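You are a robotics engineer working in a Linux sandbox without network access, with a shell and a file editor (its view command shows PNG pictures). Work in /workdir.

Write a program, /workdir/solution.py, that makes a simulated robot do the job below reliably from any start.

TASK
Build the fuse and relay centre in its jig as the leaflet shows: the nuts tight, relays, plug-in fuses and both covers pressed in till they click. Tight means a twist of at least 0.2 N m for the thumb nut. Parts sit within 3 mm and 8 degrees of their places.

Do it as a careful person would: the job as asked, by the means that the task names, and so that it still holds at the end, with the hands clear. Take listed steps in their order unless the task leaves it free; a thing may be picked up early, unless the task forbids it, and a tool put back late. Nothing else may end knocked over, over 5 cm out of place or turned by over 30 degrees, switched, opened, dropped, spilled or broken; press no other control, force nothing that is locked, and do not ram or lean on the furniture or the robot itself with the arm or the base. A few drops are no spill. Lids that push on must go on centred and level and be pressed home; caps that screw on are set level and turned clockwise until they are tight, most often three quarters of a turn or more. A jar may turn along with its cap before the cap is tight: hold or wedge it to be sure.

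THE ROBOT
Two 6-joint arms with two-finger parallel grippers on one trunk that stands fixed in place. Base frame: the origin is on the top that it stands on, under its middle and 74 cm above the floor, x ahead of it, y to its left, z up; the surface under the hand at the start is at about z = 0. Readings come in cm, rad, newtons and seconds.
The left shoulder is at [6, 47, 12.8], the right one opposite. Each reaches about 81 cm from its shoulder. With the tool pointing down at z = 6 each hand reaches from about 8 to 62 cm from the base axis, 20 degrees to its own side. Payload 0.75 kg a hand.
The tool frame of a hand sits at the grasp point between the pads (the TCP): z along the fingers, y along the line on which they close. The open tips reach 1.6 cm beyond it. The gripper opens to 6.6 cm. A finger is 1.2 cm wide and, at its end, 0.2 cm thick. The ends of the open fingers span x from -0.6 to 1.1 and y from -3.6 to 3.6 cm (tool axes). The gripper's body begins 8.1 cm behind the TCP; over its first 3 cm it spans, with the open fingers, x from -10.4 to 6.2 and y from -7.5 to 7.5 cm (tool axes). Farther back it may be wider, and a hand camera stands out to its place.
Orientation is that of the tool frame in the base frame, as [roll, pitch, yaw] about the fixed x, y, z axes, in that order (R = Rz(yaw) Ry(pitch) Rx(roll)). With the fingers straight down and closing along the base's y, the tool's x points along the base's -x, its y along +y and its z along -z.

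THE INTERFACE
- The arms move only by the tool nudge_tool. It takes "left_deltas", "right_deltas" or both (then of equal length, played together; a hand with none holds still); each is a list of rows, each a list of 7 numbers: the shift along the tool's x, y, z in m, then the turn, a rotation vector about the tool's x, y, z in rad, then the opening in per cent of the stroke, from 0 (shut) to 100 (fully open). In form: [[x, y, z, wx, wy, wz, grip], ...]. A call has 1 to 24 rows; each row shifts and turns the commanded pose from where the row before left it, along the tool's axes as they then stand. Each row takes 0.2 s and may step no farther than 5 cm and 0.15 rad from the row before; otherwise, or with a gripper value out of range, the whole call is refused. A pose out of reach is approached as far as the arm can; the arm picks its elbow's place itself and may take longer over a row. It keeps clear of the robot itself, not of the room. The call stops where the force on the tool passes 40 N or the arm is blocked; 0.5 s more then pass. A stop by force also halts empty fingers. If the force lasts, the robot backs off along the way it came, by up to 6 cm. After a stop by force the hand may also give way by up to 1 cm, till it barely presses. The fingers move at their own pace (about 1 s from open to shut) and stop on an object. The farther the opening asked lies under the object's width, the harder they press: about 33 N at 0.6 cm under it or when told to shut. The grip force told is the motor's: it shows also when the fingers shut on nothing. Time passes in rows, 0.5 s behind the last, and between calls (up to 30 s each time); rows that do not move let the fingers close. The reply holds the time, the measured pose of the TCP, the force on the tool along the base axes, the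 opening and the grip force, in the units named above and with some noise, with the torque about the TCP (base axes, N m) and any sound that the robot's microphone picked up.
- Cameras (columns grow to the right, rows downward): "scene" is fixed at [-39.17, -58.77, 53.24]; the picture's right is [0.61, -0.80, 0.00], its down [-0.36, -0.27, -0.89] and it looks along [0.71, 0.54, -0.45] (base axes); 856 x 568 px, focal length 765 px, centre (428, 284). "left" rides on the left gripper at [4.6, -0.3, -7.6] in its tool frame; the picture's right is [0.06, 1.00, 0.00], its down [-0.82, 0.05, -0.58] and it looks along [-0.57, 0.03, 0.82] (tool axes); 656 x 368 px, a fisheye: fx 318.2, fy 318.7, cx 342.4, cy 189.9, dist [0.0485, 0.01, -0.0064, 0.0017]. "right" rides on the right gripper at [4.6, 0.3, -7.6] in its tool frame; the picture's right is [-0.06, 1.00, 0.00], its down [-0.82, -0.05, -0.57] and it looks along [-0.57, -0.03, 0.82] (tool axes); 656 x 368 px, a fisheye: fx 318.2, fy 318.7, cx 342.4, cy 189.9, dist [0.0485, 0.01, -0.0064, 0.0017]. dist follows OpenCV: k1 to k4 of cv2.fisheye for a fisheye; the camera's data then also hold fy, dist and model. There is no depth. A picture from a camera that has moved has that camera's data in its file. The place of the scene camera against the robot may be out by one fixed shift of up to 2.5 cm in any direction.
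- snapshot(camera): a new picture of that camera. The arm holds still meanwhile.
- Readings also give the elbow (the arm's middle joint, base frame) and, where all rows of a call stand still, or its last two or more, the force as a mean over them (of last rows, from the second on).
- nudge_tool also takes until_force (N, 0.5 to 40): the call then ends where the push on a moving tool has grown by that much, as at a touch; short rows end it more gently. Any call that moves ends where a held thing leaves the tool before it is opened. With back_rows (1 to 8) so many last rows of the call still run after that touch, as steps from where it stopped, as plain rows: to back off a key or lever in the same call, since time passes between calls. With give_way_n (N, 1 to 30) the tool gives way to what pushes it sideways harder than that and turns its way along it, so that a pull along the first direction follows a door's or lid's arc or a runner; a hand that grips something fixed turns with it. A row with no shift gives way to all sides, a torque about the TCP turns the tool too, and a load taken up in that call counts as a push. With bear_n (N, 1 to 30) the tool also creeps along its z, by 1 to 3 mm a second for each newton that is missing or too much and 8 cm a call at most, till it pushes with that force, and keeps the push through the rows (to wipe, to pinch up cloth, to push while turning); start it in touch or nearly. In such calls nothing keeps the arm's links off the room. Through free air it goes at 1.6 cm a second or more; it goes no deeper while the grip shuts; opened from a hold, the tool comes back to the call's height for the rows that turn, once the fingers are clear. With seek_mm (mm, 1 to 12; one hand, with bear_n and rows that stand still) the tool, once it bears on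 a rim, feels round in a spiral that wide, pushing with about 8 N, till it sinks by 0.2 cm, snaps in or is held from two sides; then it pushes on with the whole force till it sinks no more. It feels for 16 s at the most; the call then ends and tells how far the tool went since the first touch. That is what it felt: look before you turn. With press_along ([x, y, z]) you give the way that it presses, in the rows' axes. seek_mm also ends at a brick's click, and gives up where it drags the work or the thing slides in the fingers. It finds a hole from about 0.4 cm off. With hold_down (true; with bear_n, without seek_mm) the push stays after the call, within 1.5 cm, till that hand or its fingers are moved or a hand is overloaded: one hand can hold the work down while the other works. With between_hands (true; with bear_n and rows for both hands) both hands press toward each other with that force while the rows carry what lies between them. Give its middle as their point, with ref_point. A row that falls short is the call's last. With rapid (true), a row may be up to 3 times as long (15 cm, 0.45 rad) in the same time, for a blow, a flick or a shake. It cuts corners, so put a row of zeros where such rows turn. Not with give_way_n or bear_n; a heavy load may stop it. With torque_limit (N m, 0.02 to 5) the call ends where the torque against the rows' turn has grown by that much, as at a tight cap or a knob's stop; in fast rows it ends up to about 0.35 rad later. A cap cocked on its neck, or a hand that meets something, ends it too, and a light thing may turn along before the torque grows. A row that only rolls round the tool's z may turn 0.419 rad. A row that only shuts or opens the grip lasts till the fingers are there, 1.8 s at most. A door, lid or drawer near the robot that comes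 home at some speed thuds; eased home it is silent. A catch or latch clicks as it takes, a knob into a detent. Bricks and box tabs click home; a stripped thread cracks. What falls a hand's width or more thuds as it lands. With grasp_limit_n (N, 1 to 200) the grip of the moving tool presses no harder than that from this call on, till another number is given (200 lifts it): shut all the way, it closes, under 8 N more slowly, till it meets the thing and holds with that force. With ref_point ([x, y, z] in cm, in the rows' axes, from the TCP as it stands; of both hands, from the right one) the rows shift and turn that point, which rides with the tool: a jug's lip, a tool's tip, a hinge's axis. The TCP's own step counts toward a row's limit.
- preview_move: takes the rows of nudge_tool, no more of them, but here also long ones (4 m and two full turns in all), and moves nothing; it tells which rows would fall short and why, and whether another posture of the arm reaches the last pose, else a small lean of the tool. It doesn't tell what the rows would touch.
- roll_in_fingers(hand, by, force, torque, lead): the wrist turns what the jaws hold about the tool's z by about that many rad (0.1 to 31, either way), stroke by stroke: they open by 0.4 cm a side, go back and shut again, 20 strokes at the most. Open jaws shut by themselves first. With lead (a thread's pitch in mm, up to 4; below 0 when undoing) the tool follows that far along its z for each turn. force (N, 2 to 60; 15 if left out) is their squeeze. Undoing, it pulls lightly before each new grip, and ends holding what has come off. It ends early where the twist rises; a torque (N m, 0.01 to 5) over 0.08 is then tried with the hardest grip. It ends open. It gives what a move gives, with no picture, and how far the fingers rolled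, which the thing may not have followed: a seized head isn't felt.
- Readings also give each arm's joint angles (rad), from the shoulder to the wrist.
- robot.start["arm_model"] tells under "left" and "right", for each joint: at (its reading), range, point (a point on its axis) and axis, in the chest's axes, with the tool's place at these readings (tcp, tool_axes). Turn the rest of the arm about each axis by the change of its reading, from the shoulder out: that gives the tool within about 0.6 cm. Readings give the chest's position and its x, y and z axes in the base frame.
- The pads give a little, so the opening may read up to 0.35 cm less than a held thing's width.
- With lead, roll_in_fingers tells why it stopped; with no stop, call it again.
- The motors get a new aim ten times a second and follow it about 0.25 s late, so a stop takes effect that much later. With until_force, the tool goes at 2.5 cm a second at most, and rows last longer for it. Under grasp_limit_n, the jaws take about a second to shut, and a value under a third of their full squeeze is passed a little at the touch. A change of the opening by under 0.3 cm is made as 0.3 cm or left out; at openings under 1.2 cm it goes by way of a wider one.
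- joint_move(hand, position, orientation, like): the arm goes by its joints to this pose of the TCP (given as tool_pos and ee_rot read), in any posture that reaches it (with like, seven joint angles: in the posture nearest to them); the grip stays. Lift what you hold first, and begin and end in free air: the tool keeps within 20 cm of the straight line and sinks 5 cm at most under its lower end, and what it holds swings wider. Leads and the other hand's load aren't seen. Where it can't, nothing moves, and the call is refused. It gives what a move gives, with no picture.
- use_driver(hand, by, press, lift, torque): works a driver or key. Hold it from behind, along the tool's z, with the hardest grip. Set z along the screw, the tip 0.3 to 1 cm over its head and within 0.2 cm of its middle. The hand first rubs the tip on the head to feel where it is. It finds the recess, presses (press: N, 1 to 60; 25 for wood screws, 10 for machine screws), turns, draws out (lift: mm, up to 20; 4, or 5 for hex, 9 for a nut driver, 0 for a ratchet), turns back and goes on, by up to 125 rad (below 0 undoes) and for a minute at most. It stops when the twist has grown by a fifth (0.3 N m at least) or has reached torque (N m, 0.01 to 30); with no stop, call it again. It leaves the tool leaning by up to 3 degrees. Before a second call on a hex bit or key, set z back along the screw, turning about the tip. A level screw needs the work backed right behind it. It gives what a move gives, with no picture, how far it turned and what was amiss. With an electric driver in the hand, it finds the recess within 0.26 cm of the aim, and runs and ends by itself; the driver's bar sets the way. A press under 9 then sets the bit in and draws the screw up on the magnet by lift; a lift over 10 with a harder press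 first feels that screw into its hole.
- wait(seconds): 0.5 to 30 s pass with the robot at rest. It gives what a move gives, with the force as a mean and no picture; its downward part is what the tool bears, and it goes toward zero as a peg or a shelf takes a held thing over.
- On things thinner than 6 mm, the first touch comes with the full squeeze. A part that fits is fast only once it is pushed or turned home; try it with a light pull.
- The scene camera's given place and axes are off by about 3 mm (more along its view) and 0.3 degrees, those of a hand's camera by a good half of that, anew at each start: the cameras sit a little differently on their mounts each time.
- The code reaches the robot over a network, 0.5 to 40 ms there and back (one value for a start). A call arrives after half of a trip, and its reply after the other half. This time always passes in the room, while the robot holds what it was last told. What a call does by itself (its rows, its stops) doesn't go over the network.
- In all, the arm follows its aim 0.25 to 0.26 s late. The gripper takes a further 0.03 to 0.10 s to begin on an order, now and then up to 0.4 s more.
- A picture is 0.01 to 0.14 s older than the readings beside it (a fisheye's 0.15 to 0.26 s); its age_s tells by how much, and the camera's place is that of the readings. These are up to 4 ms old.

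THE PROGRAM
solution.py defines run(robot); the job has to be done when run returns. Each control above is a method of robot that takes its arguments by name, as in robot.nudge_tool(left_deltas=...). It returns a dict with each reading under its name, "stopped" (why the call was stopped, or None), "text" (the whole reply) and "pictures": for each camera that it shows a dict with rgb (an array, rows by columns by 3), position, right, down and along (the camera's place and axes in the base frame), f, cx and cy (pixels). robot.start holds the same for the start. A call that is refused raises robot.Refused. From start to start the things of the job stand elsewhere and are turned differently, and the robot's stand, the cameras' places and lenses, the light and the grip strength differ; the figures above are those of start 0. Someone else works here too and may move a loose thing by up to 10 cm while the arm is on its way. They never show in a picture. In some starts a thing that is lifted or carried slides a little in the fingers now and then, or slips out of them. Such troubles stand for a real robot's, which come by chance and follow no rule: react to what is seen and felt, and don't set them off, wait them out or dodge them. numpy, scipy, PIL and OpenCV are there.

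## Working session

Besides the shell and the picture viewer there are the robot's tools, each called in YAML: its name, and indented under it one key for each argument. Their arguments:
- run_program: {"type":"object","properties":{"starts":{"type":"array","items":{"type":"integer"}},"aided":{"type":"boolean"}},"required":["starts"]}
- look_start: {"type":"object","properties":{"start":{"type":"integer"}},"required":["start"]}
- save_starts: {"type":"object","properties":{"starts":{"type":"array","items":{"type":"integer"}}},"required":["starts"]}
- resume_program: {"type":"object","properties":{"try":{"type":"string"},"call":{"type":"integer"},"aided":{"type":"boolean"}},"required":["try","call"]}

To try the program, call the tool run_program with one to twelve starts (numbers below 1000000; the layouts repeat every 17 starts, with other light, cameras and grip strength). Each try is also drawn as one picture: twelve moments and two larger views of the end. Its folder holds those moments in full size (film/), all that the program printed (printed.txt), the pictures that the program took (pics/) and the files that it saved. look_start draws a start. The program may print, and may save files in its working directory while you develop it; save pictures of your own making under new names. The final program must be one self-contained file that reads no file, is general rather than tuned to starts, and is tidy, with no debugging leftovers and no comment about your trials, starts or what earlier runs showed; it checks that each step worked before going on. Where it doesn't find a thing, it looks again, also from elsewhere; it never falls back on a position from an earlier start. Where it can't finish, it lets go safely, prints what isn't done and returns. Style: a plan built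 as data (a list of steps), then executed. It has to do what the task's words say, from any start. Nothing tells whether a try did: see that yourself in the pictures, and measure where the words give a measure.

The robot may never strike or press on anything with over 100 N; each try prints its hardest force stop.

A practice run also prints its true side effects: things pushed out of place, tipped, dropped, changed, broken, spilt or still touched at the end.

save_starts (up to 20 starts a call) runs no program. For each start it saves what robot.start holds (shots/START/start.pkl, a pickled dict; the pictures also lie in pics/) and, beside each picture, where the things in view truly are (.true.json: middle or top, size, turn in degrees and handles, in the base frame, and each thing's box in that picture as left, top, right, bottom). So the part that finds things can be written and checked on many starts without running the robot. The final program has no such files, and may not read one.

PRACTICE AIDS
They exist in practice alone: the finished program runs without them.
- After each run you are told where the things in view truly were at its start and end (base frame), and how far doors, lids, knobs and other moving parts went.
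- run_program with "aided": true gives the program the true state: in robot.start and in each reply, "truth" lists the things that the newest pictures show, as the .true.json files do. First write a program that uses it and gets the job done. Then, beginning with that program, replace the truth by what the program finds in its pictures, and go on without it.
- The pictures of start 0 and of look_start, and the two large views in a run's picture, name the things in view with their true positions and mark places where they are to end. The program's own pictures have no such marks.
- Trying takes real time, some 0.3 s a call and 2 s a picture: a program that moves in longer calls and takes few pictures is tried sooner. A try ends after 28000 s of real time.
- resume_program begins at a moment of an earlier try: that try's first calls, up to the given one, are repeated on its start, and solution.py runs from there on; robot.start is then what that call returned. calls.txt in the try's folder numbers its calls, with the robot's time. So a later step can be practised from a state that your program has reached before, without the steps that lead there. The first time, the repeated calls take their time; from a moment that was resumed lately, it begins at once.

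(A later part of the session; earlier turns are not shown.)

```bash
cd /workdir; cat src/40_things.py src/45_kinds.py src/50_arm.py
```

```text
# ---------------------------------------------------------------- the hand

def _tapered(low, high, paint="dark", weight=0.0):
    """A solid between two level rectangles, each given as (x range, y range, z)."""
    return Solid(rectangle(*low[:2]), low[2], high[2], paint, weight, rectangle(*high[:2]))


# A finger's cross-sections from its root to its tip: x range, y range outward from the pad, z.
FINGER = [((-2.0, 2.0), (0.62, 2.8), -7.5), ((-2.8, 2.8), (0.62, 2.8), -5.6), ((-2.8, 2.8), (0.62, 2.8), -4.9),
          ((-2.2, 2.2), (0.55, 2.4), -4.2), ((-1.49, 1.56), (0.36, 1.85), -2.3), ((-0.17, 0.82), (-0.01, 0.16), 1.44)]
HAND_BODY = [block((-3.5, 2.3), 15.0, (-10.5, -8.1)), block((2.3, 6.3), 2.4, (-10.5, -7.6)),
             block((-11.5, -3.5), 5.2, (-14.0, -9.8)), block(7.0, 7.0, (-22.0, -10.5))]


def finger_solids(opening, grow=0.0):
    solids = []
    for side in (1, -1):
        cuts = [((x0 - grow, x1 + grow), (side * (opening / 2 + y0 - grow), side * (opening / 2 + y1 + grow)), z)
                for (x0, x1), (y0, y1), z in FINGER]
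        cuts[-1] = (*cuts[-1][:2], cuts[-1][2] + grow)
        solids += [_tapered(a, b, weight=float(b is cuts[-1])) for a, b in zip(cuts, cuts[1:])]
    return solids


FINGER_POINTS = surface_points(finger_solids(0.0)[:len(FINGER) - 1], 0.7)
TIP_CORNERS = np.array([(x, 0.0, FINGER[-1][2]) for x in FINGER[-1][0]])
BODY_POINTS = surface_points(HAND_BODY, 1.8)


def hand_points(opening):
    finger = FINGER_POINTS + (0.0, opening / 2, 0.0)
    return np.vstack([finger, finger * (1, -1, 1), BODY_POINTS])


# The room that each of these points is given: little at the fingertips, more behind them.
HAND_MARGINS = 0.08 + 0.06 * (FINGER[-1][2] - hand_points(0.0)[:, 2])


# ---------------------------------------------------------------- the fuse box

# The box's frame: origin on the table, x toward the far row, y toward the studs.
DECK, LEDGE = 3.7, 2.75
ROW = 2.6
STUD_COLUMNS = (11.2, 6.1)
WASHER_TOP, STUD_TOP = 4.12, 5.72
POCKET_COLUMNS = (0.24, -3.97, -7.08, -9.68, -12.28)
POCKET_SIZES = ((3.03, 2.83), (2.43, 1.73), (3.14, 1.13), (3.14, 1.13), (3.14, 1.13))


def box_shape():
    solids = [block(10.38, (3.43, 13.74), (LEDGE, DECK)), block(10.38, (-13.74, 2.67), (LEDGE, DECK)),
              block(11.22, 28.44, (0.9, LEDGE), "dark", 0.5), block(15.4, 32.0, (0.0, 0.9), weight=0.0)]
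    marks, labels = [], []
    for side in (1, -1):
        for y in STUD_COLUMNS:
            solids += [disc(side * ROW, y, 0.92, (DECK, WASHER_TOP), "bright", 2.0),
                       disc(side * ROW, y, 0.4, (WASHER_TOP, STUD_TOP), "bright")]
        for y, size in zip(POCKET_COLUMNS, POCKET_SIZES):
            marks.append((rectangle(*size) + (side * ROW, y), DECK, "dark", 1))
            labels.append((side * 0.49, y, DECK, 0.31, 0.5))
        labels.append((side * ROW, 8.7, DECK, 0.35, 1.15))
        for end in (1, -1):
            solids += [block((side * 5.83, side * 6.64), (end * 11.5, end * 15.23), (0.9, 2.23), "blue"),
                       block((side * 3.0, side * 5.83), (end * 14.41, end * 15.23), (0.9, 2.23), "blue")]
    return Shape(solids, marks, labels, 0.4)


BOX = box_shape()


# ---------------------------------------------------------------- what else stands on the table

POLE = Shape([disc(0, 0, 6.0, (0.0, 5.2), weight=0.0), disc(0, 0, 4.8, (5.2, 13.0), weight=0.0), block((-12, 2.5), 5.0, (13.0, 70.0), weight=0.0)])
ARM_BASE = Shape([disc(0, 0, 11.5, (0.0, 1.5), weight=0.0), disc(0, 0, 7.8, (1.5, 17.0), weight=0.0)])
# ---------------------------------------------------------------- the loose parts

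TIP = np.array([0.32, 0.0, 1.5])
UPRIGHT, ON_FACE, ON_EDGE, UPSIDE_DOWN = np.eye(4), rot_y(math.pi / 2), rot_x(math.pi / 2), rot_x(math.pi)


class Grip:
    """A way to hold a part: the tool's pose in the part's frame. Only a final grip can fit the part."""

    def __init__(self, pose, width, cost, final):
        self.pose, self.width, self.cost, self.final = pose, width, cost, final


class Kind:
    """A kind of part. Its frame is in its middle, with z up once it is fitted.

    core is the middle of what the fingers take. rests are the ways it lies, the likeliest first.
    turns are the turns about z that leave it looking the same.
    """

    def __init__(self, name, paint, shape, core, rests, grips, turns=2):
        self.name, self.paint, self.shape, self.rests, self.grips = name, paint, shape, rests, grips
        self.core = np.array([0.0, 0.0, core])
        self.turns = [rot_z(2 * math.pi * i / turns) for i in range(turns)]
        self.points = surface_points(shape.solids, max(0.5, shape.radius / 6))

    def lying(self, rest, x, y, yaw, level=0.0):
        return shift(x, y, level - apply(rest, self.shape.corners)[:, 2].min()) @ rot_z(yaw) @ rest


def grips_around(core, sides, final_tilts, depths=(0.55, 0.4, 0.25, 0.15, 0.05, -0.05, -0.15)):
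    """Grips from all round, for each (yaw, width, cost) of a pair of faces, with the tips so deep past the core."""
    grips = []
    for yaw, width, cost in sides:
        for turn in (yaw, yaw + math.pi):
            for tilt in sorted({*range(-180, 180, 15), *final_tilts}):
                for depth in depths:
                    pose = tool_down((0, 0, core), turn, tilt * DEG) @ shift(*(depth * UP - TIP))
                    grips.append(Grip(pose, width, cost + 1.5 * (depths[0] - depth), tilt in final_tilts))
    return grips


def plug_kind(name, paint, size, body, pins, pin_size):
    top = size[2] / 2
    solids = [block(*size[:2], (top - body, top), paint)]
    for x, y in pins:
        solids.append(Solid(rectangle(*pin_size) + (x, y), -top, top - body, weight=0.7))
    sides = [(0.0, size[1], 0.0), (math.pi / 2, size[0], 0.8)]
    rests = [ON_FACE, ON_EDGE, UPRIGHT, UPSIDE_DOWN]
    core = top - body / 2
    return Kind(name, paint, Shape(solids, step=0.2), core, rests, grips_around(core + 0.15, sides, (0, -15, -30, -38, -45)))


def four(x, y):
    return [(x, y), (x, -y), (-x, y), (-x, -y)]


def fuse_kind(amps, paint):
    return plug_kind(f"{amps} A fuse", paint, (0.86, 2.9, 3.4), 2.15, [(0, 0.82), (0, -0.82)], (0.08, 0.8))


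def strip_kind(amps, paint):
    solids, marks = [block(2.62, 1.62, 1.4, paint)], []
    arc = [(2.55 + 0.9 * math.cos(a), 0.9 * math.sin(a)) for a in np.linspace(-2.25, 2.25, 15)]
    for end in (1, -1):
        solids += [disc(end * 2.55, 0, 0.9, (-0.68, -0.55), weight=0.0), block((end * 1.31, end * 2.55), 1.4, (-0.68, -0.55), weight=0.0)]
        for outline in (end * np.array([(1.25, -0.7)] + arc + [(1.25, 0.7)]), circle(end * 2.55, 0, 0.44)):
            marks += [(outline, -0.55, "plain", 1), (outline, -0.68, "plain", -1)]
    grips = grips_around(0.15, [(0.0, 1.62, 0.0)], (0, -15, -30)) + grips_around(0.25, [(math.pi / 2, 2.62, 1.0)], ())
    return Kind(f"{amps} A strip fuse", paint, Shape(solids, marks, step=0.2), 0.0, [UPRIGHT, ON_EDGE, UPSIDE_DOWN], grips)


def busbar_kind():
    solids, marks = [block(1.58, 1.78, (0.46, 0.7), "copper")], []
    for end in (1, -1):
        solids += [disc(0, end * 2.6, 1.0, (-0.7, -0.46), "copper"), block(1.58, (end * 0.89, end * 2.6), (-0.7, -0.46), "copper"),
                   block(1.58, (end * 0.65, end * 0.89), (-0.7, 0.46), "copper")]
        marks += [(circle(0, end * 2.6, 0.45), -0.46, "plain", 1), (circle(0, end * 2.6, 0.45), -0.7, "plain", -1)]
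    grips = grips_around(0.3, [(0.0, 1.78, 0.0)], (0, -15, -30))
    return Kind("busbar", "copper", Shape(solids, marks, step=0.2), 0.0, [UPRIGHT, ON_FACE, UPSIDE_DOWN], grips)


def nut_kind():
    solids = [disc(0, 0, 1.3, (-0.1, 1.05), "red"), disc(0, 0, 0.71, (-1.05, -0.1), weight=0.7)]
    marks = [(circle(0, 0, 0.42), 1.05, "dark", 1), (circle(0, 0, 0.42), -1.05, "dark", -1)]
    grips = grips_around(0.48, [(yaw * DEG, 2.6, 0.0) for yaw in range(0, 180, 15)], (), (0.45, 0.25))
    grips += [Grip(tool_down((0, 0, 0.25 + TIP[2]), yaw * DEG), 2.6, 0.0, True) for yaw in range(0, 360, 15)]
    rests = [UPRIGHT, ON_FACE, rot_y(61 * DEG), UPSIDE_DOWN]
    return Kind("thumb nut", "red", Shape(solids, marks, step=0.2), 0.48, rests, grips, turns=24)


def cover_kind(name, paint, length, height):
    solids = [block(11.05, length, (-height / 2, height / 2), "tint"), block(1.35, 4.9, (height / 2, height / 2 + 1.75), paint, 1.5)]
    grips = [grip for grip in grips_around(height / 2 + 0.9, [(math.pi / 2, 1.35, 0.0)], (0, -15, 15), (0.5, 0.25)) if grip.final]
    return Kind(name, paint, Shape(solids), height / 2 + 0.9, [UPRIGHT], grips)


BUSBAR, NUT = busbar_kind(), nut_kind()
STRIP_150, STRIP_100 = strip_kind(150, "purple"), strip_kind(100, "bright")
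POWER_RELAY = plug_kind("power relay", "dark", (2.58, 2.78, 3.6), 2.52, four(0.55, 0.85), (0.6, 0.14))
MICRO_RELAY = plug_kind("micro relay", "plain", (1.5, 2.2, 3.5), 2.41, four(0.33, 0.63), (0.42, 0.14))
FUSE_20, FUSE_30, FUSE_40, FUSE_60 = fuse_kind(20, "yellow"), fuse_kind(30, "green"), fuse_kind(40, "orange"), fuse_kind(60, "blue")
STUD_COVER, SOCKET_COVER = cover_kind("stud cover", "red", 11.05, 4.4), cover_kind("socket cover", "dark", 17.05, 3.45)


class Part(Thing):
    """One loose or fitted part, where it was last seen."""

    def __init__(self, kind, pose, score=0.0):
        super().__init__(kind.shape, pose)
        self.kind, self.score = kind, score
        self.fitted = False

    @property
    def core(self):
        return apply(self.pose, self.kind.core)
# ---------------------------------------------------------------- moving an arm

FULL_OPENING = 6.6
WRIST, WRIST_AND_SHOULDER, ALL_JOINTS = [3, 4, 5], [1, 3, 4, 5], [0, 1, 2, 3, 4, 5]


class Arm:
    """One arm with its camera.

    The joints sag and stick, so each is aimed past its goal by its slack, and they read wrong by
    offsets that calibrate() finds. All poses that go in or come out are true ones.
    """

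    def __init__(self, robot, hand):
        self.robot, self.hand = robot, hand
        self.side = 1 if hand == "left" else -1
        self.read_kin = Kinematics(robot.start["arm_model"][hand], np.array(robot.start["chest position"]))
        self.kin = copy.copy(self.read_kin)
        self.offsets = np.zeros(6)
        self.q = self.kin.from_reading(robot.start[hand + "_joint angles"])
        self.read(robot.start)
        self.read_mount = inv(self.kin.forward(self.q)) @ View(robot.start["pictures"][hand]).read_pose
        self.mount = self.finger_mount = self.read_mount
        self.grip = FULL_OPENING
        self.bias = np.zeros(6)
        self.aim, self.aim_known = self.q, False
        self.held = self.in_hand = None

    def read(self, reply):
        """Takes over a reply; the joint readings are coarse, so they are made to agree with the tool's position."""
        rough = self.kin.from_reading(reply[self.hand + "_joint angles"])
        gap = reply[self.hand + "_tool_pos"] - self.read_kin.forward(rough)[:3, 3]
        self.q = rough + np.linalg.lstsq(self.read_kin.jacobian(rough)[:3], gap, rcond=0.03)[0]
        self.opening = reply[self.hand + "_grip_width"]
        self.force = np.array(reply[self.hand + "_ft_force"])
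        self.reply = reply

    @property
    def joints(self):
        return self.q + self.offsets

    @property
    def tool(self):
        return self.kin.forward(self.joints)

    def reach(self, pose):
        """Joint angles for a pose, or None unless the arm has room to move there."""
        q = self.kin.inverse(pose)
        if q is not None and self.kin.margin(q) > 0.15 and q[2] > 0.45 and 0.35 < q[4] < 2.05:
            return q
        return None

    @staticmethod
    def effort(q):
        """How awkward a posture is: the arm stretched, the wrist straight or folded, the forearm rolled."""
        return 2 * max(0.0, 0.85 - q[2]) + max(0.0, 0.7 - q[4]) + 2 * max(0.0, q[4] - 1.85) + 0.15 * abs(q[3]) + 0.05 * abs(q[5])

    def slack(self, q):
        """How far each joint sags from its aim, and how far to either side of that it sticks."""
        frames = self.kin.frames(q)
        reach = math.hypot(*(frames[4][:2, 3] - self.kin.shoulder[:2]))
        sag = np.array([0.0, 0.65 * reach - 6.0, 5.0, 0.0, 0.0, 0.0])
        stick = np.array([2.0, 0.22 * reach + 8.5, 9.0, 4.5, 6.5, 4.0])
        return sag / 1000 + self.bias, stick / 1000

    def nudge(self, rows, **options):
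        self.read(self.robot.nudge_tool(**{self.hand + "_deltas": rows}, **options))
        return self.reply

    def percent(self):
        return float(np.clip(self.grip / FULL_OPENING * 100, 0, 100))

    def follow(self, path, free=True, **options):
        """Takes the joints through a list of angles; tells whether nothing stopped them."""
        start = here = self.joints
        aims, sides = [self.aim], np.zeros(6)
        for goal in path:
            sides = np.where(np.abs(goal - here) > 6e-4, np.sign(goal - here), sides)
            sag, stick = self.slack(goal - self.offsets)
            aim = np.where(sides != 0, goal - self.offsets - sag + sides * stick, aims[-1])
            gap = to_twist(inv(self.kin.forward(aims[-1])) @ self.kin.forward(aim))
            count = int(max(norm(gap[:3]) / 4.0, norm(gap[3:]) / 0.135)) + 1
            aims += list(np.linspace(aims[-1], aim, count + 1)[1:])
            here = goal
        poses = [self.kin.forward(aim) for aim in aims]
        steps = [to_twist(inv(a) @ b) for a, b in zip(poses, poses[1:])]
        rows = [[*(step[:3] / 100).tolist(), *step[3:].tolist(), self.percent()] for step in steps]
        for first in range(0, len(rows), 24):
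            if self.nudge(rows[first:first + 24], **options)["stopped"]:
                self.resume(sides)
                return False
        self.aim = aims[-1]
        if free:
            moved = (self.joints - start) * np.sign(here - start) > 0.003
            self.bias += np.where(moved, 0.7, np.where(sides != 0, 0.4, 0.0)) * np.clip(self.joints - here, -0.02, 0.02)
        return True

    def resume(self, sides=0.0):
        """Guesses the aim after a call in which the robot chose it."""
        sag, stick = self.slack(self.q)
        self.aim = self.q - sag + sides * stick
        self.aim_known = False

    def aim_anew(self):
        """Gives the arm a known aim again, where it stands in free air."""
        self.bias = np.zeros(6)
        aim = self.q - self.slack(self.q)[0]
        pose = self.read_kin.forward(aim)
        self.read(self.robot.joint_move(hand=self.hand, position=pose[:3, 3].tolist(), like=self.kin.to_reading(aim),
                                        orientation=Rotation.from_matrix(pose[:3, :3]).as_euler("xyz").tolist()))
        self.aim, self.aim_known = aim, True

    def line(self, goal, step=3.0, start=None):
        """Joint angles along the straight way to a pose, or None where the arm can't follow it."""
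        path = [self.joints if start is None else start]
        origin = self.kin.forward(path[0])
        gap = to_twist(inv(origin) @ goal)
        count = int(max(norm(gap[:3]) / step, norm(gap[3:]) / 0.12)) + 1
        for share in np.arange(1, count + 1) / count:
            q = self.kin.inverse(origin @ from_twist(gap * share), path[-1])
            if q is None or self.kin.margin(q) < 0.02 or np.abs(q - path[-1]).max() > 0.6:
                return None
            path.append(q)
        return path[1:]

    def move(self, goal, step=3.0, **options):
        path = self.line(goal, step)
        return path is not None and self.follow(path, **options)

    def swing(self, start, goal):
        """Joint angles along the way on which all joints turn evenly."""
        coarse = [self.kin.forward(q) for q in np.linspace(start, goal, 9)]
        gaps = [to_twist(inv(a) @ b) for a, b in zip(coarse, coarse[1:])]
        count = int(8 * max(max(norm(gap[:3]) / 3.8, norm(gap[3:]) / 0.13) for gap in gaps)) + 1
        return list(np.linspace(start, goal, count + 1)[1:])

    def miss(self, goal, point):
        """The shift of a point of the tool, and the turn, that are left to go, in the base frame."""
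        tool = self.tool
        return np.concatenate([apply(goal, point) - apply(tool, point), to_twist(goal @ inv(tool))[3:]])

    def settle(self, goal, point=(0.0, 0.0, 0.0), level=0.06, height=0.15, angle=1.2 * DEG, tries=5):
        """Corrects the tool's pose with as few joints as will do, since the wrist's stick the least."""
        allowed = np.array([level, level, height, angle, angle, angle])
        for _ in range(tries):
            miss = self.miss(goal, point) / allowed
            if np.abs(miss).max() < 1:
                return True
            jacobian = self.kin.jacobian(self.joints)
            jacobian[:3] += np.cross(jacobian[3:].T, self.tool[:3, :3] @ point).T
            jacobian /= allowed[:, None]
            for joints in (WRIST, WRIST_AND_SHOULDER, ALL_JOINTS):
                step = np.zeros(6)
                step[joints] = np.linalg.lstsq(jacobian[:, joints], miss, rcond=1e-3)[0]
                if np.abs(miss - jacobian @ step).max() < 0.6:
                    break
            if not self.follow([self.joints + step]):
                return False
        return np.abs(self.miss(goal, point) / allowed).max() < 1

    def set_grip(self, opening, **options):
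        self.grip = opening
        self.nudge([[0.0] * 6 + [self.percent()]], **options)

    def look(self):
        self.read(self.robot.wait(seconds=0.5))
        view = View(self.robot.snapshot(camera=self.hand)["pictures"][self.hand])
        view.q = self.read_kin.inverse(view.read_pose @ inv(self.read_mount), self.q)
        view.q = self.q if view.q is None else view.q
        view.opening = self.opening
        self.place(view)
        return view

    def place(self, view):
        """Gives a view its true pose and blanks out the fingers."""
        view.tool = self.kin.forward(view.q + self.offsets)
        view.pose = view.tool @ self.mount
        seen_tool = view.pose @ inv(self.finger_mount)
        fingers = [solid.moved(seen_tool) for solid in finger_solids(view.opening, 0.1)]
        view.free = view.in_lens & (1 - view.cover(fingers))


def viewpoint(point, distance, yaw, tilt):
    """The tool's pose that has a point in the camera's clear view, beyond the fingertips."""
    pose = tool_down((0, 0, 0), yaw, tilt)
    pose[:3, 3] = np.asarray(point) - apply(pose, np.array([4.6, 0.0, -7.6]) + distance * unit([-0.36, 0.0, 0.93]))
    return pose
```

```bash
cd /workdir; cat src/60_calib.py src/65_recognise.py src/70_bench.py src/72_startup.py src/75_plan.py src/80_skills.py
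```

```text
# ---------------------------------------------------------------- calibrating the arms on the fuse box

def find_fingers(arm, views):
    """Corrects the camera's place on the hand by where the open fingers show in it."""
    fingers = Shape(finger_solids(views[0].opening), step=0.2)
    views = [view.unmasked() for view in views]
    for view in views:
        view.pose = arm.read_mount
    spread = [0.4, 0.4, 0.4, 0.002, 0.002, 0.002]
    starts = [shift(x, y, z) for x in (-0.25, 0.25) for y in (-0.3, 0.0, 0.3) for z in (-0.3, 0.3)]
    rough = max((fit_shape(views[:2], fingers, np.eye(4), np.eye(4), spread, (10, 5, 3), start=start)
                 for start in starts), key=lambda fit: fit.score)
    fit = fit_shape(views, fingers, np.eye(4), np.eye(4), spread, (4, 2.5, 2), start=rough.pose)
    if fit.score > 0.5:
        arm.mount = arm.finger_mount = inv(fit.pose) @ arm.read_mount
    return fit


def relief(grey, known):
    """What is lighter or darker than its surroundings, where the picture is known."""
    def blur(image, width):
        return cv2.GaussianBlur(image * known, (0, 0), width) / (cv2.GaussianBlur(known, (0, 0), width) + 1e-3)

    level = np.log(grey + 8).astype(np.float32)
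    return np.clip(blur(level, 1.0) - blur(level, 5.0), -0.6, 0.6) * known


def box_sketch(yaw, step):
    """The box's top in shades of grey, as a level picture would show it."""
    x, y, _ = np.moveaxis(apply(rot_z(-yaw), level_grid((-12, 12), (-17, 17), 0.0, step)), -1, 0)
    x = np.abs(x)
    grey = np.where((x < 5.3) & (np.abs(y) < 13.9), 60.0, 110.0)
    grey[(x < 5.2) & (np.abs(y - 3.05) < 0.38)] = 20
    for column, (length, width) in zip(POCKET_COLUMNS, POCKET_SIZES):
        grey[(np.abs(x - ROW) < length / 2) & (np.abs(y - column) < width / 2)] = 22
        grey[(x < 0.8) & (np.abs(y - column) < 0.5)] = 115
    for column in STUD_COLUMNS:
        grey[np.hypot(x - ROW, y - column) < 0.95] = 130
    grey[(np.abs(x - ROW) < 0.35) & (np.abs(y - 8.7) < 1.15)] = 115
    return relief(grey, np.ones(grey.shape, np.float32)) * ((x < 6.0) & (np.abs(y) < 14.5)).astype(np.float32)


def fit_box(view, guess, loose=False, hiders=()):
    frame = guess @ shift(z=DECK)
    if loose:
        return fit_shape([view], BOX, guess, frame, [1.5, 1.5, 1.5, 0.08, 0.08, 0.08], (12, 8, 5, 3, 2, 2), hiders)
    return fit_shape([view], BOX, guess, frame, [0.3, 0.3, 0.3, 0.01, 0.01, 0.01], (6, 3, 2, 2), hiders)


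def search_box(view):
    """Looks for the box all over a picture."""
    step, matches = 0.2, []
    sketches = [(yaw, box_sketch(yaw, step)) for yaw in np.arange(-32, 33, 4) * DEG]
    for height in (DECK - 1.5, DECK, DECK + 1.5):
        grid = level_grid((8, 56), (-36, 36), height, step)
        pixels = view.project(grid)
        picture = relief(sample(view.grey, pixels), view.shows(pixels).astype(np.float32))
        for yaw, sketch in sketches:
            _, match, _, (column, row) = cv2.minMaxLoc(cv2.matchTemplate(picture, sketch, cv2.TM_CCORR))
            matches.append((match, shift(*(grid[row, column] + (12, 17, -DECK))) @ rot_z(yaw)))
    matches.sort(key=lambda match: -match[0])
    return max((fit_box(view, pose, loose=True) for _, pose in matches[:4]), key=lambda fit: fit.score)


def calibrate(sightings, box):
    """Finds the box's pose and each arm's errors from sightings: (arm, joint readings, the box in the camera).

    An arm's errors are its six joint offsets, the shift of its camera and how far its shoulder has sunk.
    """
    arms = list({arm.hand: arm for arm, _, _ in sightings}.values())
    usual = np.array([0.0] * 9 + [0.3])
    spread = np.array([0.025, 0.015, 0.02, 0.05, 0.04, 0.05, 0.06, 0.06, 0.06, 0.15])

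    def unpack(values):
        return shift(*values[:2]) @ rot_z(values[2]), values[3:].reshape(-1, 10)

    def errors(values):
        pose, own = unpack(values)
        rows = [((own - usual) / spread).ravel()]
        for arm, q, seen in sightings:
            mine = own[arms.index(arm)]
            expected = raised(arm.read_kin.forward(q + mine[:6]), -mine[9])
            tool = pose @ inv(shift(*mine[6:9]) @ arm.finger_mount @ seen)
            rows.append(to_twist(inv(expected) @ tool) / [0.06, 0.06, 0.06, 0.004, 0.004, 0.003])
        return np.concatenate(rows)

    first = np.concatenate([box[:2, 3], [heading(box[:, 0])]] + [usual] * len(arms))
    result = optimize.least_squares(errors, first, loss="soft_l1", f_scale=2.0, x_scale="jac", max_nfev=30)
    box, own = unpack(result.x)
    for arm, mine in zip(arms, own):
        arm.offsets, arm.mount = mine[:6], shift(*mine[6:9]) @ arm.finger_mount
        arm.kin.shoulder = arm.read_kin.shoulder - mine[9] * UP
    return box, float(np.median(np.abs(result.fun[own.size:])))
# ---------------------------------------------------------------- telling how a part lies

def reaches_for(views, point, lengths):
    """Lengths at a point, as numbers of pixels."""
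    scale = np.mean([view.focal[0] / norm(view.pose[:3, 3] - point) for view in views])
    return [max(2.0, round(2 * length * scale) / 2) for length in lengths]


def refit(views, kind, pose, hiders, spread=(0.4, 0.4, 0.2, 0.1, 0.1, 0.15), lengths=(0.35, 0.2, 0.12, 0.08)):
    core = apply(pose, kind.core)
    return fit_shape(views, kind.shape, pose, shift(*core), spread, reaches_for(views, core, lengths), hiders)


def recognise(views, kind, core, hiders, rests=None):
    """The best fits of a kind of part about a place, the best first."""
    level, tilted = (0.5, 0.5, 0.4, 0.015, 0.015, 0.2), (0.4, 0.4, 0.4, 0.2, 0.2, 0.15)
    rough = []
    for order, rest in enumerate(kind.rests[:rests]):
        on_axis = abs(rest[2, 2]) > 0.99
        for yaw in np.arange(0, 360 / len(kind.turns) if on_axis else 360, 18) * DEG:
            pose = shift(*core) @ rot_z(yaw) @ rest @ shift(*-kind.core)
            fit = refit(views[:2], kind, pose, hiders, level, (0.55, 0.3))
            rough.append((fit.score * (0.93 if order else 1.0), order, fit.pose))
    fits, tried = [], []
    for _, order, pose in sorted(rough, key=lambda entry: -entry[0]):
        if len(tried) < 7 and not any(turn_between(kind, pose, other) < 20 * DEG for other in tried):
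            tried.append(pose)
            flat, leaning = refit(views, kind, pose, hiders, level), refit(views, kind, pose, hiders, tilted, (0.45, 0.3, 0.2, 0.12))
            leaning = refit(views, kind, leaning.pose, hiders, tilted, (0.2, 0.12, 0.08))
            leaning.score *= 0.92
            fits.append(max(flat, leaning, key=lambda fit: fit.score))
            fits[-1].score *= 0.93 if order else 1.0
    return sorted(fits, key=lambda fit: -fit.score)


def turn_between(kind, a, b):
    """The angle between two poses of a part, but for the turns that leave it the same."""
    traces = [np.trace(a[:3, :3].T @ b[:3, :3] @ turn[:3, :3]) for turn in kind.turns]
    return math.acos(float(np.clip((max(traces) - 1) / 2, -1, 1)))
# ---------------------------------------------------------------- the bench and the ways over it

class Trouble(Exception):
    """A step did not work; the bench is looked over and the step is tried again."""


class Bench:
    """What stands on the table, and how an arm gets about among it."""

    def __init__(self, robot):
        self.robot = robot
        self.arms = {hand: Arm(robot, hand) for hand in ("left", "right")}
        self.box = None
        self.parts = []
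        self.fixtures = [Thing(POLE, np.eye(4))]
        self.fixtures += [Thing(ARM_BASE, shift(*arm.kin.shoulder[:2])) for arm in self.arms.values()]

    def things(self, *but):
        held = [arm.held for arm in self.arms.values()]
        return [thing for thing in [self.box, *self.fixtures, *self.parts] if thing and thing not in but and thing not in held]

    def hiders(self, point, *but):
        """What may stand between a camera and this point."""
        return [thing.bodies for thing in self.things(*but)
                if thing.shape.opaque and norm(thing.pose[:3, 3] - point) < thing.shape.radius + 6]

    def room(self, arm, q, opening, things):
        """How much room the hand, its load and the forearm have to spare: among things, and over the table."""
        frames = arm.kin.frames(q)
        points, margins = hand_points(opening), HAND_MARGINS
        if arm.held:
            load = apply(arm.in_hand, arm.held.kind.points)
            points, margins = np.vstack([points, load]), np.concatenate([margins, np.full(len(load), 0.15)])
        points = np.vstack([apply(frames[-1], points), np.linspace(frames[2][:3, 3], frames[4][:3, 3], 9)])
        margins = np.concatenate([margins, np.full(9, 4.5)])
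        return clearance(things, points, margins), float(np.min(points[:, 2] - margins))

    def way(self, arm, goal):
        """The lowest way to these joint angles that keeps clear of everything, or else the roomiest."""
        things, start = self.things(), arm.joints
        opening = arm.opening if arm.held else max(arm.opening, arm.grip)

        def room(q):
            return min(self.room(arm, q, opening, things))

        def lifted(q, angle):
            return q - np.array([0.0, min(angle, q[1] + 1.2), 0.0, 0.0, 0.0, 0.0])

        first, last = room(start), room(goal)
        best = None
        for lift in (0.0, 0.07, 0.15, 0.25, 0.4, 0.6):
            stops = [start, lifted(start, lift), lifted(goal, lift), goal] if lift else [start, goal]
            path = [q for a, b in zip(stops, stops[1:]) for q in arm.swing(a, b)]
            probes = [q for a, b in zip([start] + path, path) for q in ((a + b) / 2, b)]
            tips = np.array([arm.kin.forward(q)[:3, 3] for q in [start] + probes])
            gone = np.cumsum(np.linalg.norm(np.diff(tips, axis=0), axis=1) + 0.2)
            wanted = np.minimum(np.minimum(first + 0.15 * gone, last + 0.15 * (gone[-1] - gone)) - 0.4, 2.5)
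            short = max(want - room(q) for q, want in zip(probes, wanted))
            if best is None or short < best[0] - 0.2:
                best = short, path
            if short <= 0:
                return path
        if best[0] > 2.2:
            raise Trouble("no free way")
        return best[1]

    def travel(self, arm, pose):
        goal = arm.kin.inverse(pose)
        if goal is None:
            raise Trouble("out of reach")
        if not arm.aim_known:
            arm.aim_anew()
        if not arm.follow(self.way(arm, goal)):
            raise Trouble("the arm was stopped on its way")

    def park(self, arm):
        self.travel(arm, tool_down((24.0, 52.0 * arm.side, 24.0)))

    def use(self, arm):
        """Gets the other arm out of this one's way."""
        for other in self.arms.values():
            if other is not arm and other.tool[1, 3] * other.side < 45:
                self.park(other)
        return arm
# ---------------------------------------------------------------- getting ready

# Places to look from, for the left arm: the point, its distance, and the tool's yaw and tilt in degrees.
BOX_VIEWS = [((31, 2, 3), 33, 20, -5), ((31, 6, 3), 22, 60, -22), ((31, 10, 3), 21, 0, -22), ((31, 6, 3), 21, -10, 15),
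             ((31, 6, 3), 21, -80, 10), ((31, 6, 3), 21, -150, -40), ((31, 6, 3), 22, 130, -40)]


def unfold(bench):
    """Draws both hands back from the leaflet and parks them."""
    for arm in bench.arms.values():
        arm.aim_anew()
        arm.move(make_pose(arm.tool, (26.0, arm.tool[1, 3] + 3 * arm.side, 26.0)))
        bench.park(arm)


def look_round(bench, arm, places):
    views = []
    for (x, y, z), distance, yaw, tilt in places:
        point = np.array([x, y * arm.side, z])
        pose = viewpoint(point, distance, heading(point - arm.kin.shoulder) + arm.side * yaw * DEG, tilt * DEG)
        if arm.reach(pose) is not None:
            bench.travel(bench.use(arm), pose)
            views.append(arm.look())
    return views


def calibrate_arms(bench):
    """Looks at the box from all round with each hand; gives the pictures."""
    sightings, views, box = [], {}, None
    for arm in bench.arms.values():
        views[arm] = look_round(bench, arm, BOX_VIEWS)
        find_fingers(arm, views[arm])
        for view in views[arm]:
            arm.place(view)
            fit = search_box(view)
            if fit.score > 0.55 and fit.seen > 150:
                sightings.append((arm, view.q, inv(view.pose) @ fit.pose))
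                box = fit.pose
        if sum(sighting[0] is arm for sighting in sightings) < 3:
            raise Trouble("the box was not found")
    box, _ = calibrate(sightings, box)
    bench.box = Thing(BOX, box)
    for arm in views:
        for view in views[arm]:
            arm.place(view)
    return views
# ---------------------------------------------------------------- choosing grips

HOVER = 3.0
STEEPEST = math.cos(58 * DEG)


class Hold:
    """A hand at a part: the grip, the tool's pose, the opening that clears the part, and what it costs."""

    def __init__(self, arm, grip, tool, opening, cost):
        self.arm, self.grip, self.tool, self.opening, self.cost = arm, grip, tool, opening, cost


def levelled(tool, core, share):
    """The tool's pose with this share of its sideways lean taken out."""
    closing = tool[:3, 1]
    turn = unit(np.cross(closing, UP)) * -math.asin(closing[2]) * share
    return shift(*core) @ from_twist([0.0, 0.0, 0.0, *turn]) @ shift(*-core) @ tool


def holds(bench, arm, kind, pose, grips, things, taking):
    """Every grip with which the hand can take a part at this pose, or else set it down there."""
    sunk = apply(pose, kind.shape.corners)[:, 2].min()
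    sunk = sunk if sunk < 0.3 else 0.0
    pose = raised(pose, -sunk)
    found, core, itself = {}, apply(pose, kind.core), [Thing(kind.shape, pose)]
    grips = list(grips)
    _, rolls, ups = (pose[2, :3] @ np.array([grip.pose[:3, :3] for grip in grips])).T
    for index in np.flatnonzero((-ups > 0.4) & (np.abs(rolls) < (0.72 if taking else 0.1))):
        grip, down, roll = grips[index], -ups[index], abs(rolls[index])
        for share in (0.0, 0.5, 1.0) if roll > 0.1 else (0.0,):
            tool = levelled(pose @ grip.pose, core, share)
            if apply(tool, TIP_CORNERS)[:, 2].min() - abs(tool[2, 1]) * grip.width / 2 < 0.08 or tool[2, 2] > -STEEPEST:
                continue
            q = arm.reach(tool)
            if q is None or arm.reach(raised(tool, HOVER)) is None:
                continue
            for play in (1.6, 0.8) if taking else (0.6,):
                opening = grip.width + play + 2 * roll * share
                among, over = bench.room(arm, q, opening, things)
                if among > 0 and over > 0 and clearance(itself, apply(tool, hand_points(opening))) > 0.02:
                    among = min(among, bench.room(arm, q, grip.width, things)[0])
                    cost = arm.effort(q) + (1 - down) + 0.7 * max(0.0, 1 - among / 0.7) + roll * (1 + 2 * share)
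                    cost += 0.3 * (taking and play < 1)
                    if among > 0 and (grip not in found or cost < found[grip].cost):
                        found[grip] = Hold(arm, grip, raised(tool, sunk), opening, cost)
    return found


def best_pair(takes, puts):
    """The cheapest grip that serves at both ends: (cost, how to take, how to put), or None."""
    pairs = [(take.cost + put[grip].cost + grip.cost, take, put[grip]) for put in puts for grip, take in takes.items() if grip in put]
    return min(pairs, key=lambda pair: pair[0], default=None)


def free_spots(bench, arm, things, count=2):
    """The roomiest places on the table within an arm's easy reach."""
    spots = level_grid((10, 53), (-54, 55), 1.5, 2.0).reshape(-1, 3)
    away = np.linalg.norm(spots[:, :2] - arm.kin.shoulder[:2], axis=1)
    spots, away = spots[(away > 24) & (away < 52)], away[(away > 24) & (away < 52)]
    room = np.min([thing.bodies.distance(spots) for thing in things], axis=0)
    merit = np.minimum(room, 9.0) - 0.12 * np.abs(away - 40) - 0.3 * np.maximum(0, np.abs(spots[:, 1]) - 46)
    chosen = []
    for index in np.argsort(-merit):
        if len(chosen) < count and all(norm(spots[index] - other) > 9 for other in chosen):
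            chosen.append(spots[index])
    return chosen


def plan_move(bench, part, goal, fitter, height=0.0):
    """How to take a part, and how to put it at its goal or else down again so that it lies better.

    Gives the two holds and whether the second is at the goal.
    """
    kind, things = part.kind, bench.things(part)
    finals = [grip for grip in kind.grips if grip.final]
    turns = kind.turns if len(kind.turns) <= 2 else kind.turns[::3]
    fittings = [holds(bench, fitter, kind, raised(goal, height) @ turn, finals, things, False) for turn in turns]
    finals = [grip for grip in finals if any(grip in fitting for fitting in fittings)]
    if not finals:
        raise Trouble("something is in the way at its place")
    direct = best_pair(holds(bench, fitter, kind, part.pose, finals, things, True), fittings)
    if direct and direct[0] < 3.0:
        return direct[1], direct[2], True
    options = [(direct[0] - 1.5, direct[1], direct[2], True)] if direct else []
    for arm in sorted(bench.arms.values(), key=lambda arm: arm is not fitter):
        takes = holds(bench, arm, kind, part.pose, kind.grips, things, True)
        takes = dict(sorted(takes.items(), key=lambda item: item[1].cost + item[0].cost)[:40])
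        if not takes:
            continue
        shared = arm is not fitter
        spots = free_spots(bench, fitter, things, 6 if shared else 2)
        for order, rest in enumerate(kind.rests):
            same = abs(part.pose[2, :3] @ rest[2, :3]) > 0.95 and part.pose[2, 2] * rest[2, 2] > -0.5
            for spot in spots:
                for yaw in np.arange(0, 360, 30) * DEG:
                    there = kind.lying(rest, *spot[:2], yaw)
                    step = best_pair(takes, [holds(bench, arm, kind, there @ turn, takes, things, False) for turn in kind.turns])
                    if step:
                        onward = best_pair(holds(bench, fitter, kind, there, finals, things, True), fittings)
                        rest_cost = onward[0] if onward else 20.0 if same else 10.0
                        options.append((0.4 * step[0] + rest_cost + 0.5 * order, step[1], step[2], False))
            if options and min(option[0] for option in options) < 10:
                return min(options, key=lambda option: option[0])[1:]
        if options:
            return min(options, key=lambda option: option[0])[1:]
    raise Trouble("no grip found")
# ---------------------------------------------------------------- taking and putting

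def view_places(bench, arm, point, distance, *but):
    """Poses from which the camera sees a point: (pose, direction toward the camera, cost)."""
    things, hiders, places = bench.things(), bench.hiders(point, *but), []
    around = point + np.c_[circle(0, 0, 1.2, 8), np.full(8, 0.3)]
    for tilt in (-21, -5, 10, 25):
        for yaw in range(-120, 121, 30):
            pose = viewpoint(point, distance, heading(point - arm.kin.shoulder) + yaw * DEG, tilt * DEG)
            q = arm.reach(pose)
            if q is not None and min(bench.room(arm, q, FULL_OPENING, things)) > 1.0:
                eye = (pose @ arm.mount)[:3, 3]
                hidden = np.any([bodies.hide(around, eye) for bodies in hiders] + [np.zeros(8, bool)], axis=0).mean()
                places.append((pose, unit(eye - point), arm.effort(q) + 3 * hidden + 0.1 * abs(yaw * DEG)))
    return places


def look_closely(bench, arm, point, distance, earlier, *but):
    """A picture of a point from straight above, or else from a side that the earlier ones did not show."""
    places = view_places(bench, arm, point, distance, *but) or view_places(bench, arm, point, distance + 6, *but)
    if not places:
        raise Trouble("it cannot be seen from anywhere")

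    def cost(place):
        apart = [angle_between(place[1], view.pose[:3, 3] - point) for view in earlier]
        return place[2] + (3 * max(0.0, 0.85 - min(apart)) if apart else 2 * angle_between(place[1], UP))

    arm.grip = FULL_OPENING
    bench.travel(bench.use(arm), min(places, key=cost)[0])
    return arm.look()


def squeezed(in_hand, grip, core):
    """A part's pose in the hand once the pads have squared and centred it."""
    axis, middle = in_hand[:3, :3] @ grip.pose[:3, 1], apply(in_hand, core)
    turn = unit(np.cross(axis, (0, 1, 0))) * angle_between(axis, (0, 1, 0))
    return from_twist([middle[0], 0.0, middle[2], *turn]) @ shift(*-middle) @ in_hand


def pick(bench, part, take, views):
    arm, kind = bench.use(take.arm), part.kind
    arm.grip = min(FULL_OPENING, take.opening + 2.0)
    bench.travel(arm, raised(take.tool, HOVER))
    view, hiders = arm.look(), bench.hiders(part.core, part)
    seen = refit([view], kind, part.pose, hiders, (0.2, 0.2, 0.1, 0.03, 0.03, 0.05))
    print("   last look %.2f (was %.2f) seen %.0f" % (seen.score, part.score, seen.seen), (seen.pose - part.pose)[:3, 3].round(2))
    if seen.score < 0.5 * part.score:
        raise Trouble("it is no longer where it was")
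    tool = seen.pose @ inv(part.pose) @ take.tool
    part.pose = seen.pose
    arm.set_grip(take.opening)
    arm.move(raised(tool, 0.9))
    arm.settle(raised(tool, 0.9), TIP, level=0.12, height=0.2, angle=2 * DEG, tries=3)
    arm.move(tool, 1.0, free=False)
    print("   at grip", arm.miss(tool, TIP).round(2), arm.force)
    arm.set_grip(max(0.0, take.grip.width - 1.0))
    print("   shut", arm.opening, take.grip.width, arm.miss(tool, TIP).round(2))
    if not -0.45 < arm.opening - take.grip.width < 0.3:
        arm.set_grip(take.opening)
        arm.move(raised(tool, HOVER))
        raise Trouble("the fingers missed it")
    arm.held, arm.in_hand = part, squeezed(inv(arm.tool) @ part.pose, take.grip, kind.core)
    arm.move(raised(tool, HOVER), 1.5)


def see_in_hand(arm, view):
    """Finds where the held part lies between the fingers."""
    kind = arm.held.kind
    frame = view.tool @ shift(*apply(arm.in_hand, kind.core))
    fit = fit_shape([view], kind.shape, view.tool @ arm.in_hand, frame, (0.2, 0.05, 0.15, 0.01, 0.04, 0.01), (10, 6, 4, 3))
    print("   in hand %.2f seen %.0f" % (fit.score, fit.seen), to_twist(inv(frame) @ fit.pose @ inv(view.tool @ arm.in_hand) @ frame).round(3))
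    if fit.score > 0.3:
        arm.in_hand = inv(view.tool) @ fit.pose
    return fit


def let_go(arm, opening):
    part, arm.held = arm.held, None
    part.pose = arm.tool @ arm.in_hand
    arm.set_grip(opening)


def set_down(bench, put):
    arm = put.arm
    tool = put.tool @ inv(put.grip.pose) @ inv(arm.in_hand)
    bench.travel(arm, raised(tool, HOVER))
    arm.move(raised(tool, 0.8))
    arm.settle(raised(tool, 0.8), TIP, level=0.5, height=0.2, angle=2 * DEG, tries=2)
    arm.move(tool, 0.8, free=False)
    print("   put down", arm.miss(tool, TIP).round(2), arm.force)
    let_go(arm, put.opening + 0.6)
    arm.move(raised(tool, HOVER))


def aim_at_box(bench, arm, local):
    """From a picture with the part in the hand: the tool's pose that brings the part to a pose in the box's frame."""
    view = arm.look()
    see_in_hand(arm, view)
    hiders = [Thing(arm.held.shape, view.tool @ arm.in_hand).bodies] + [part.bodies for part in bench.parts if part.fitted]
    fit = fit_box(view, bench.box.pose, hiders=hiders)
    print("   box %.2f seen %.0f" % (fit.score, fit.seen), (fit.pose @ local - bench.box.pose @ local)[:3, 3].round(2), to_twist(fit.pose @ inv(bench.box.pose))[3:].round(3))
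    return (fit.pose if fit.score > 0.4 else bench.box.pose) @ local @ inv(arm.in_hand)
```

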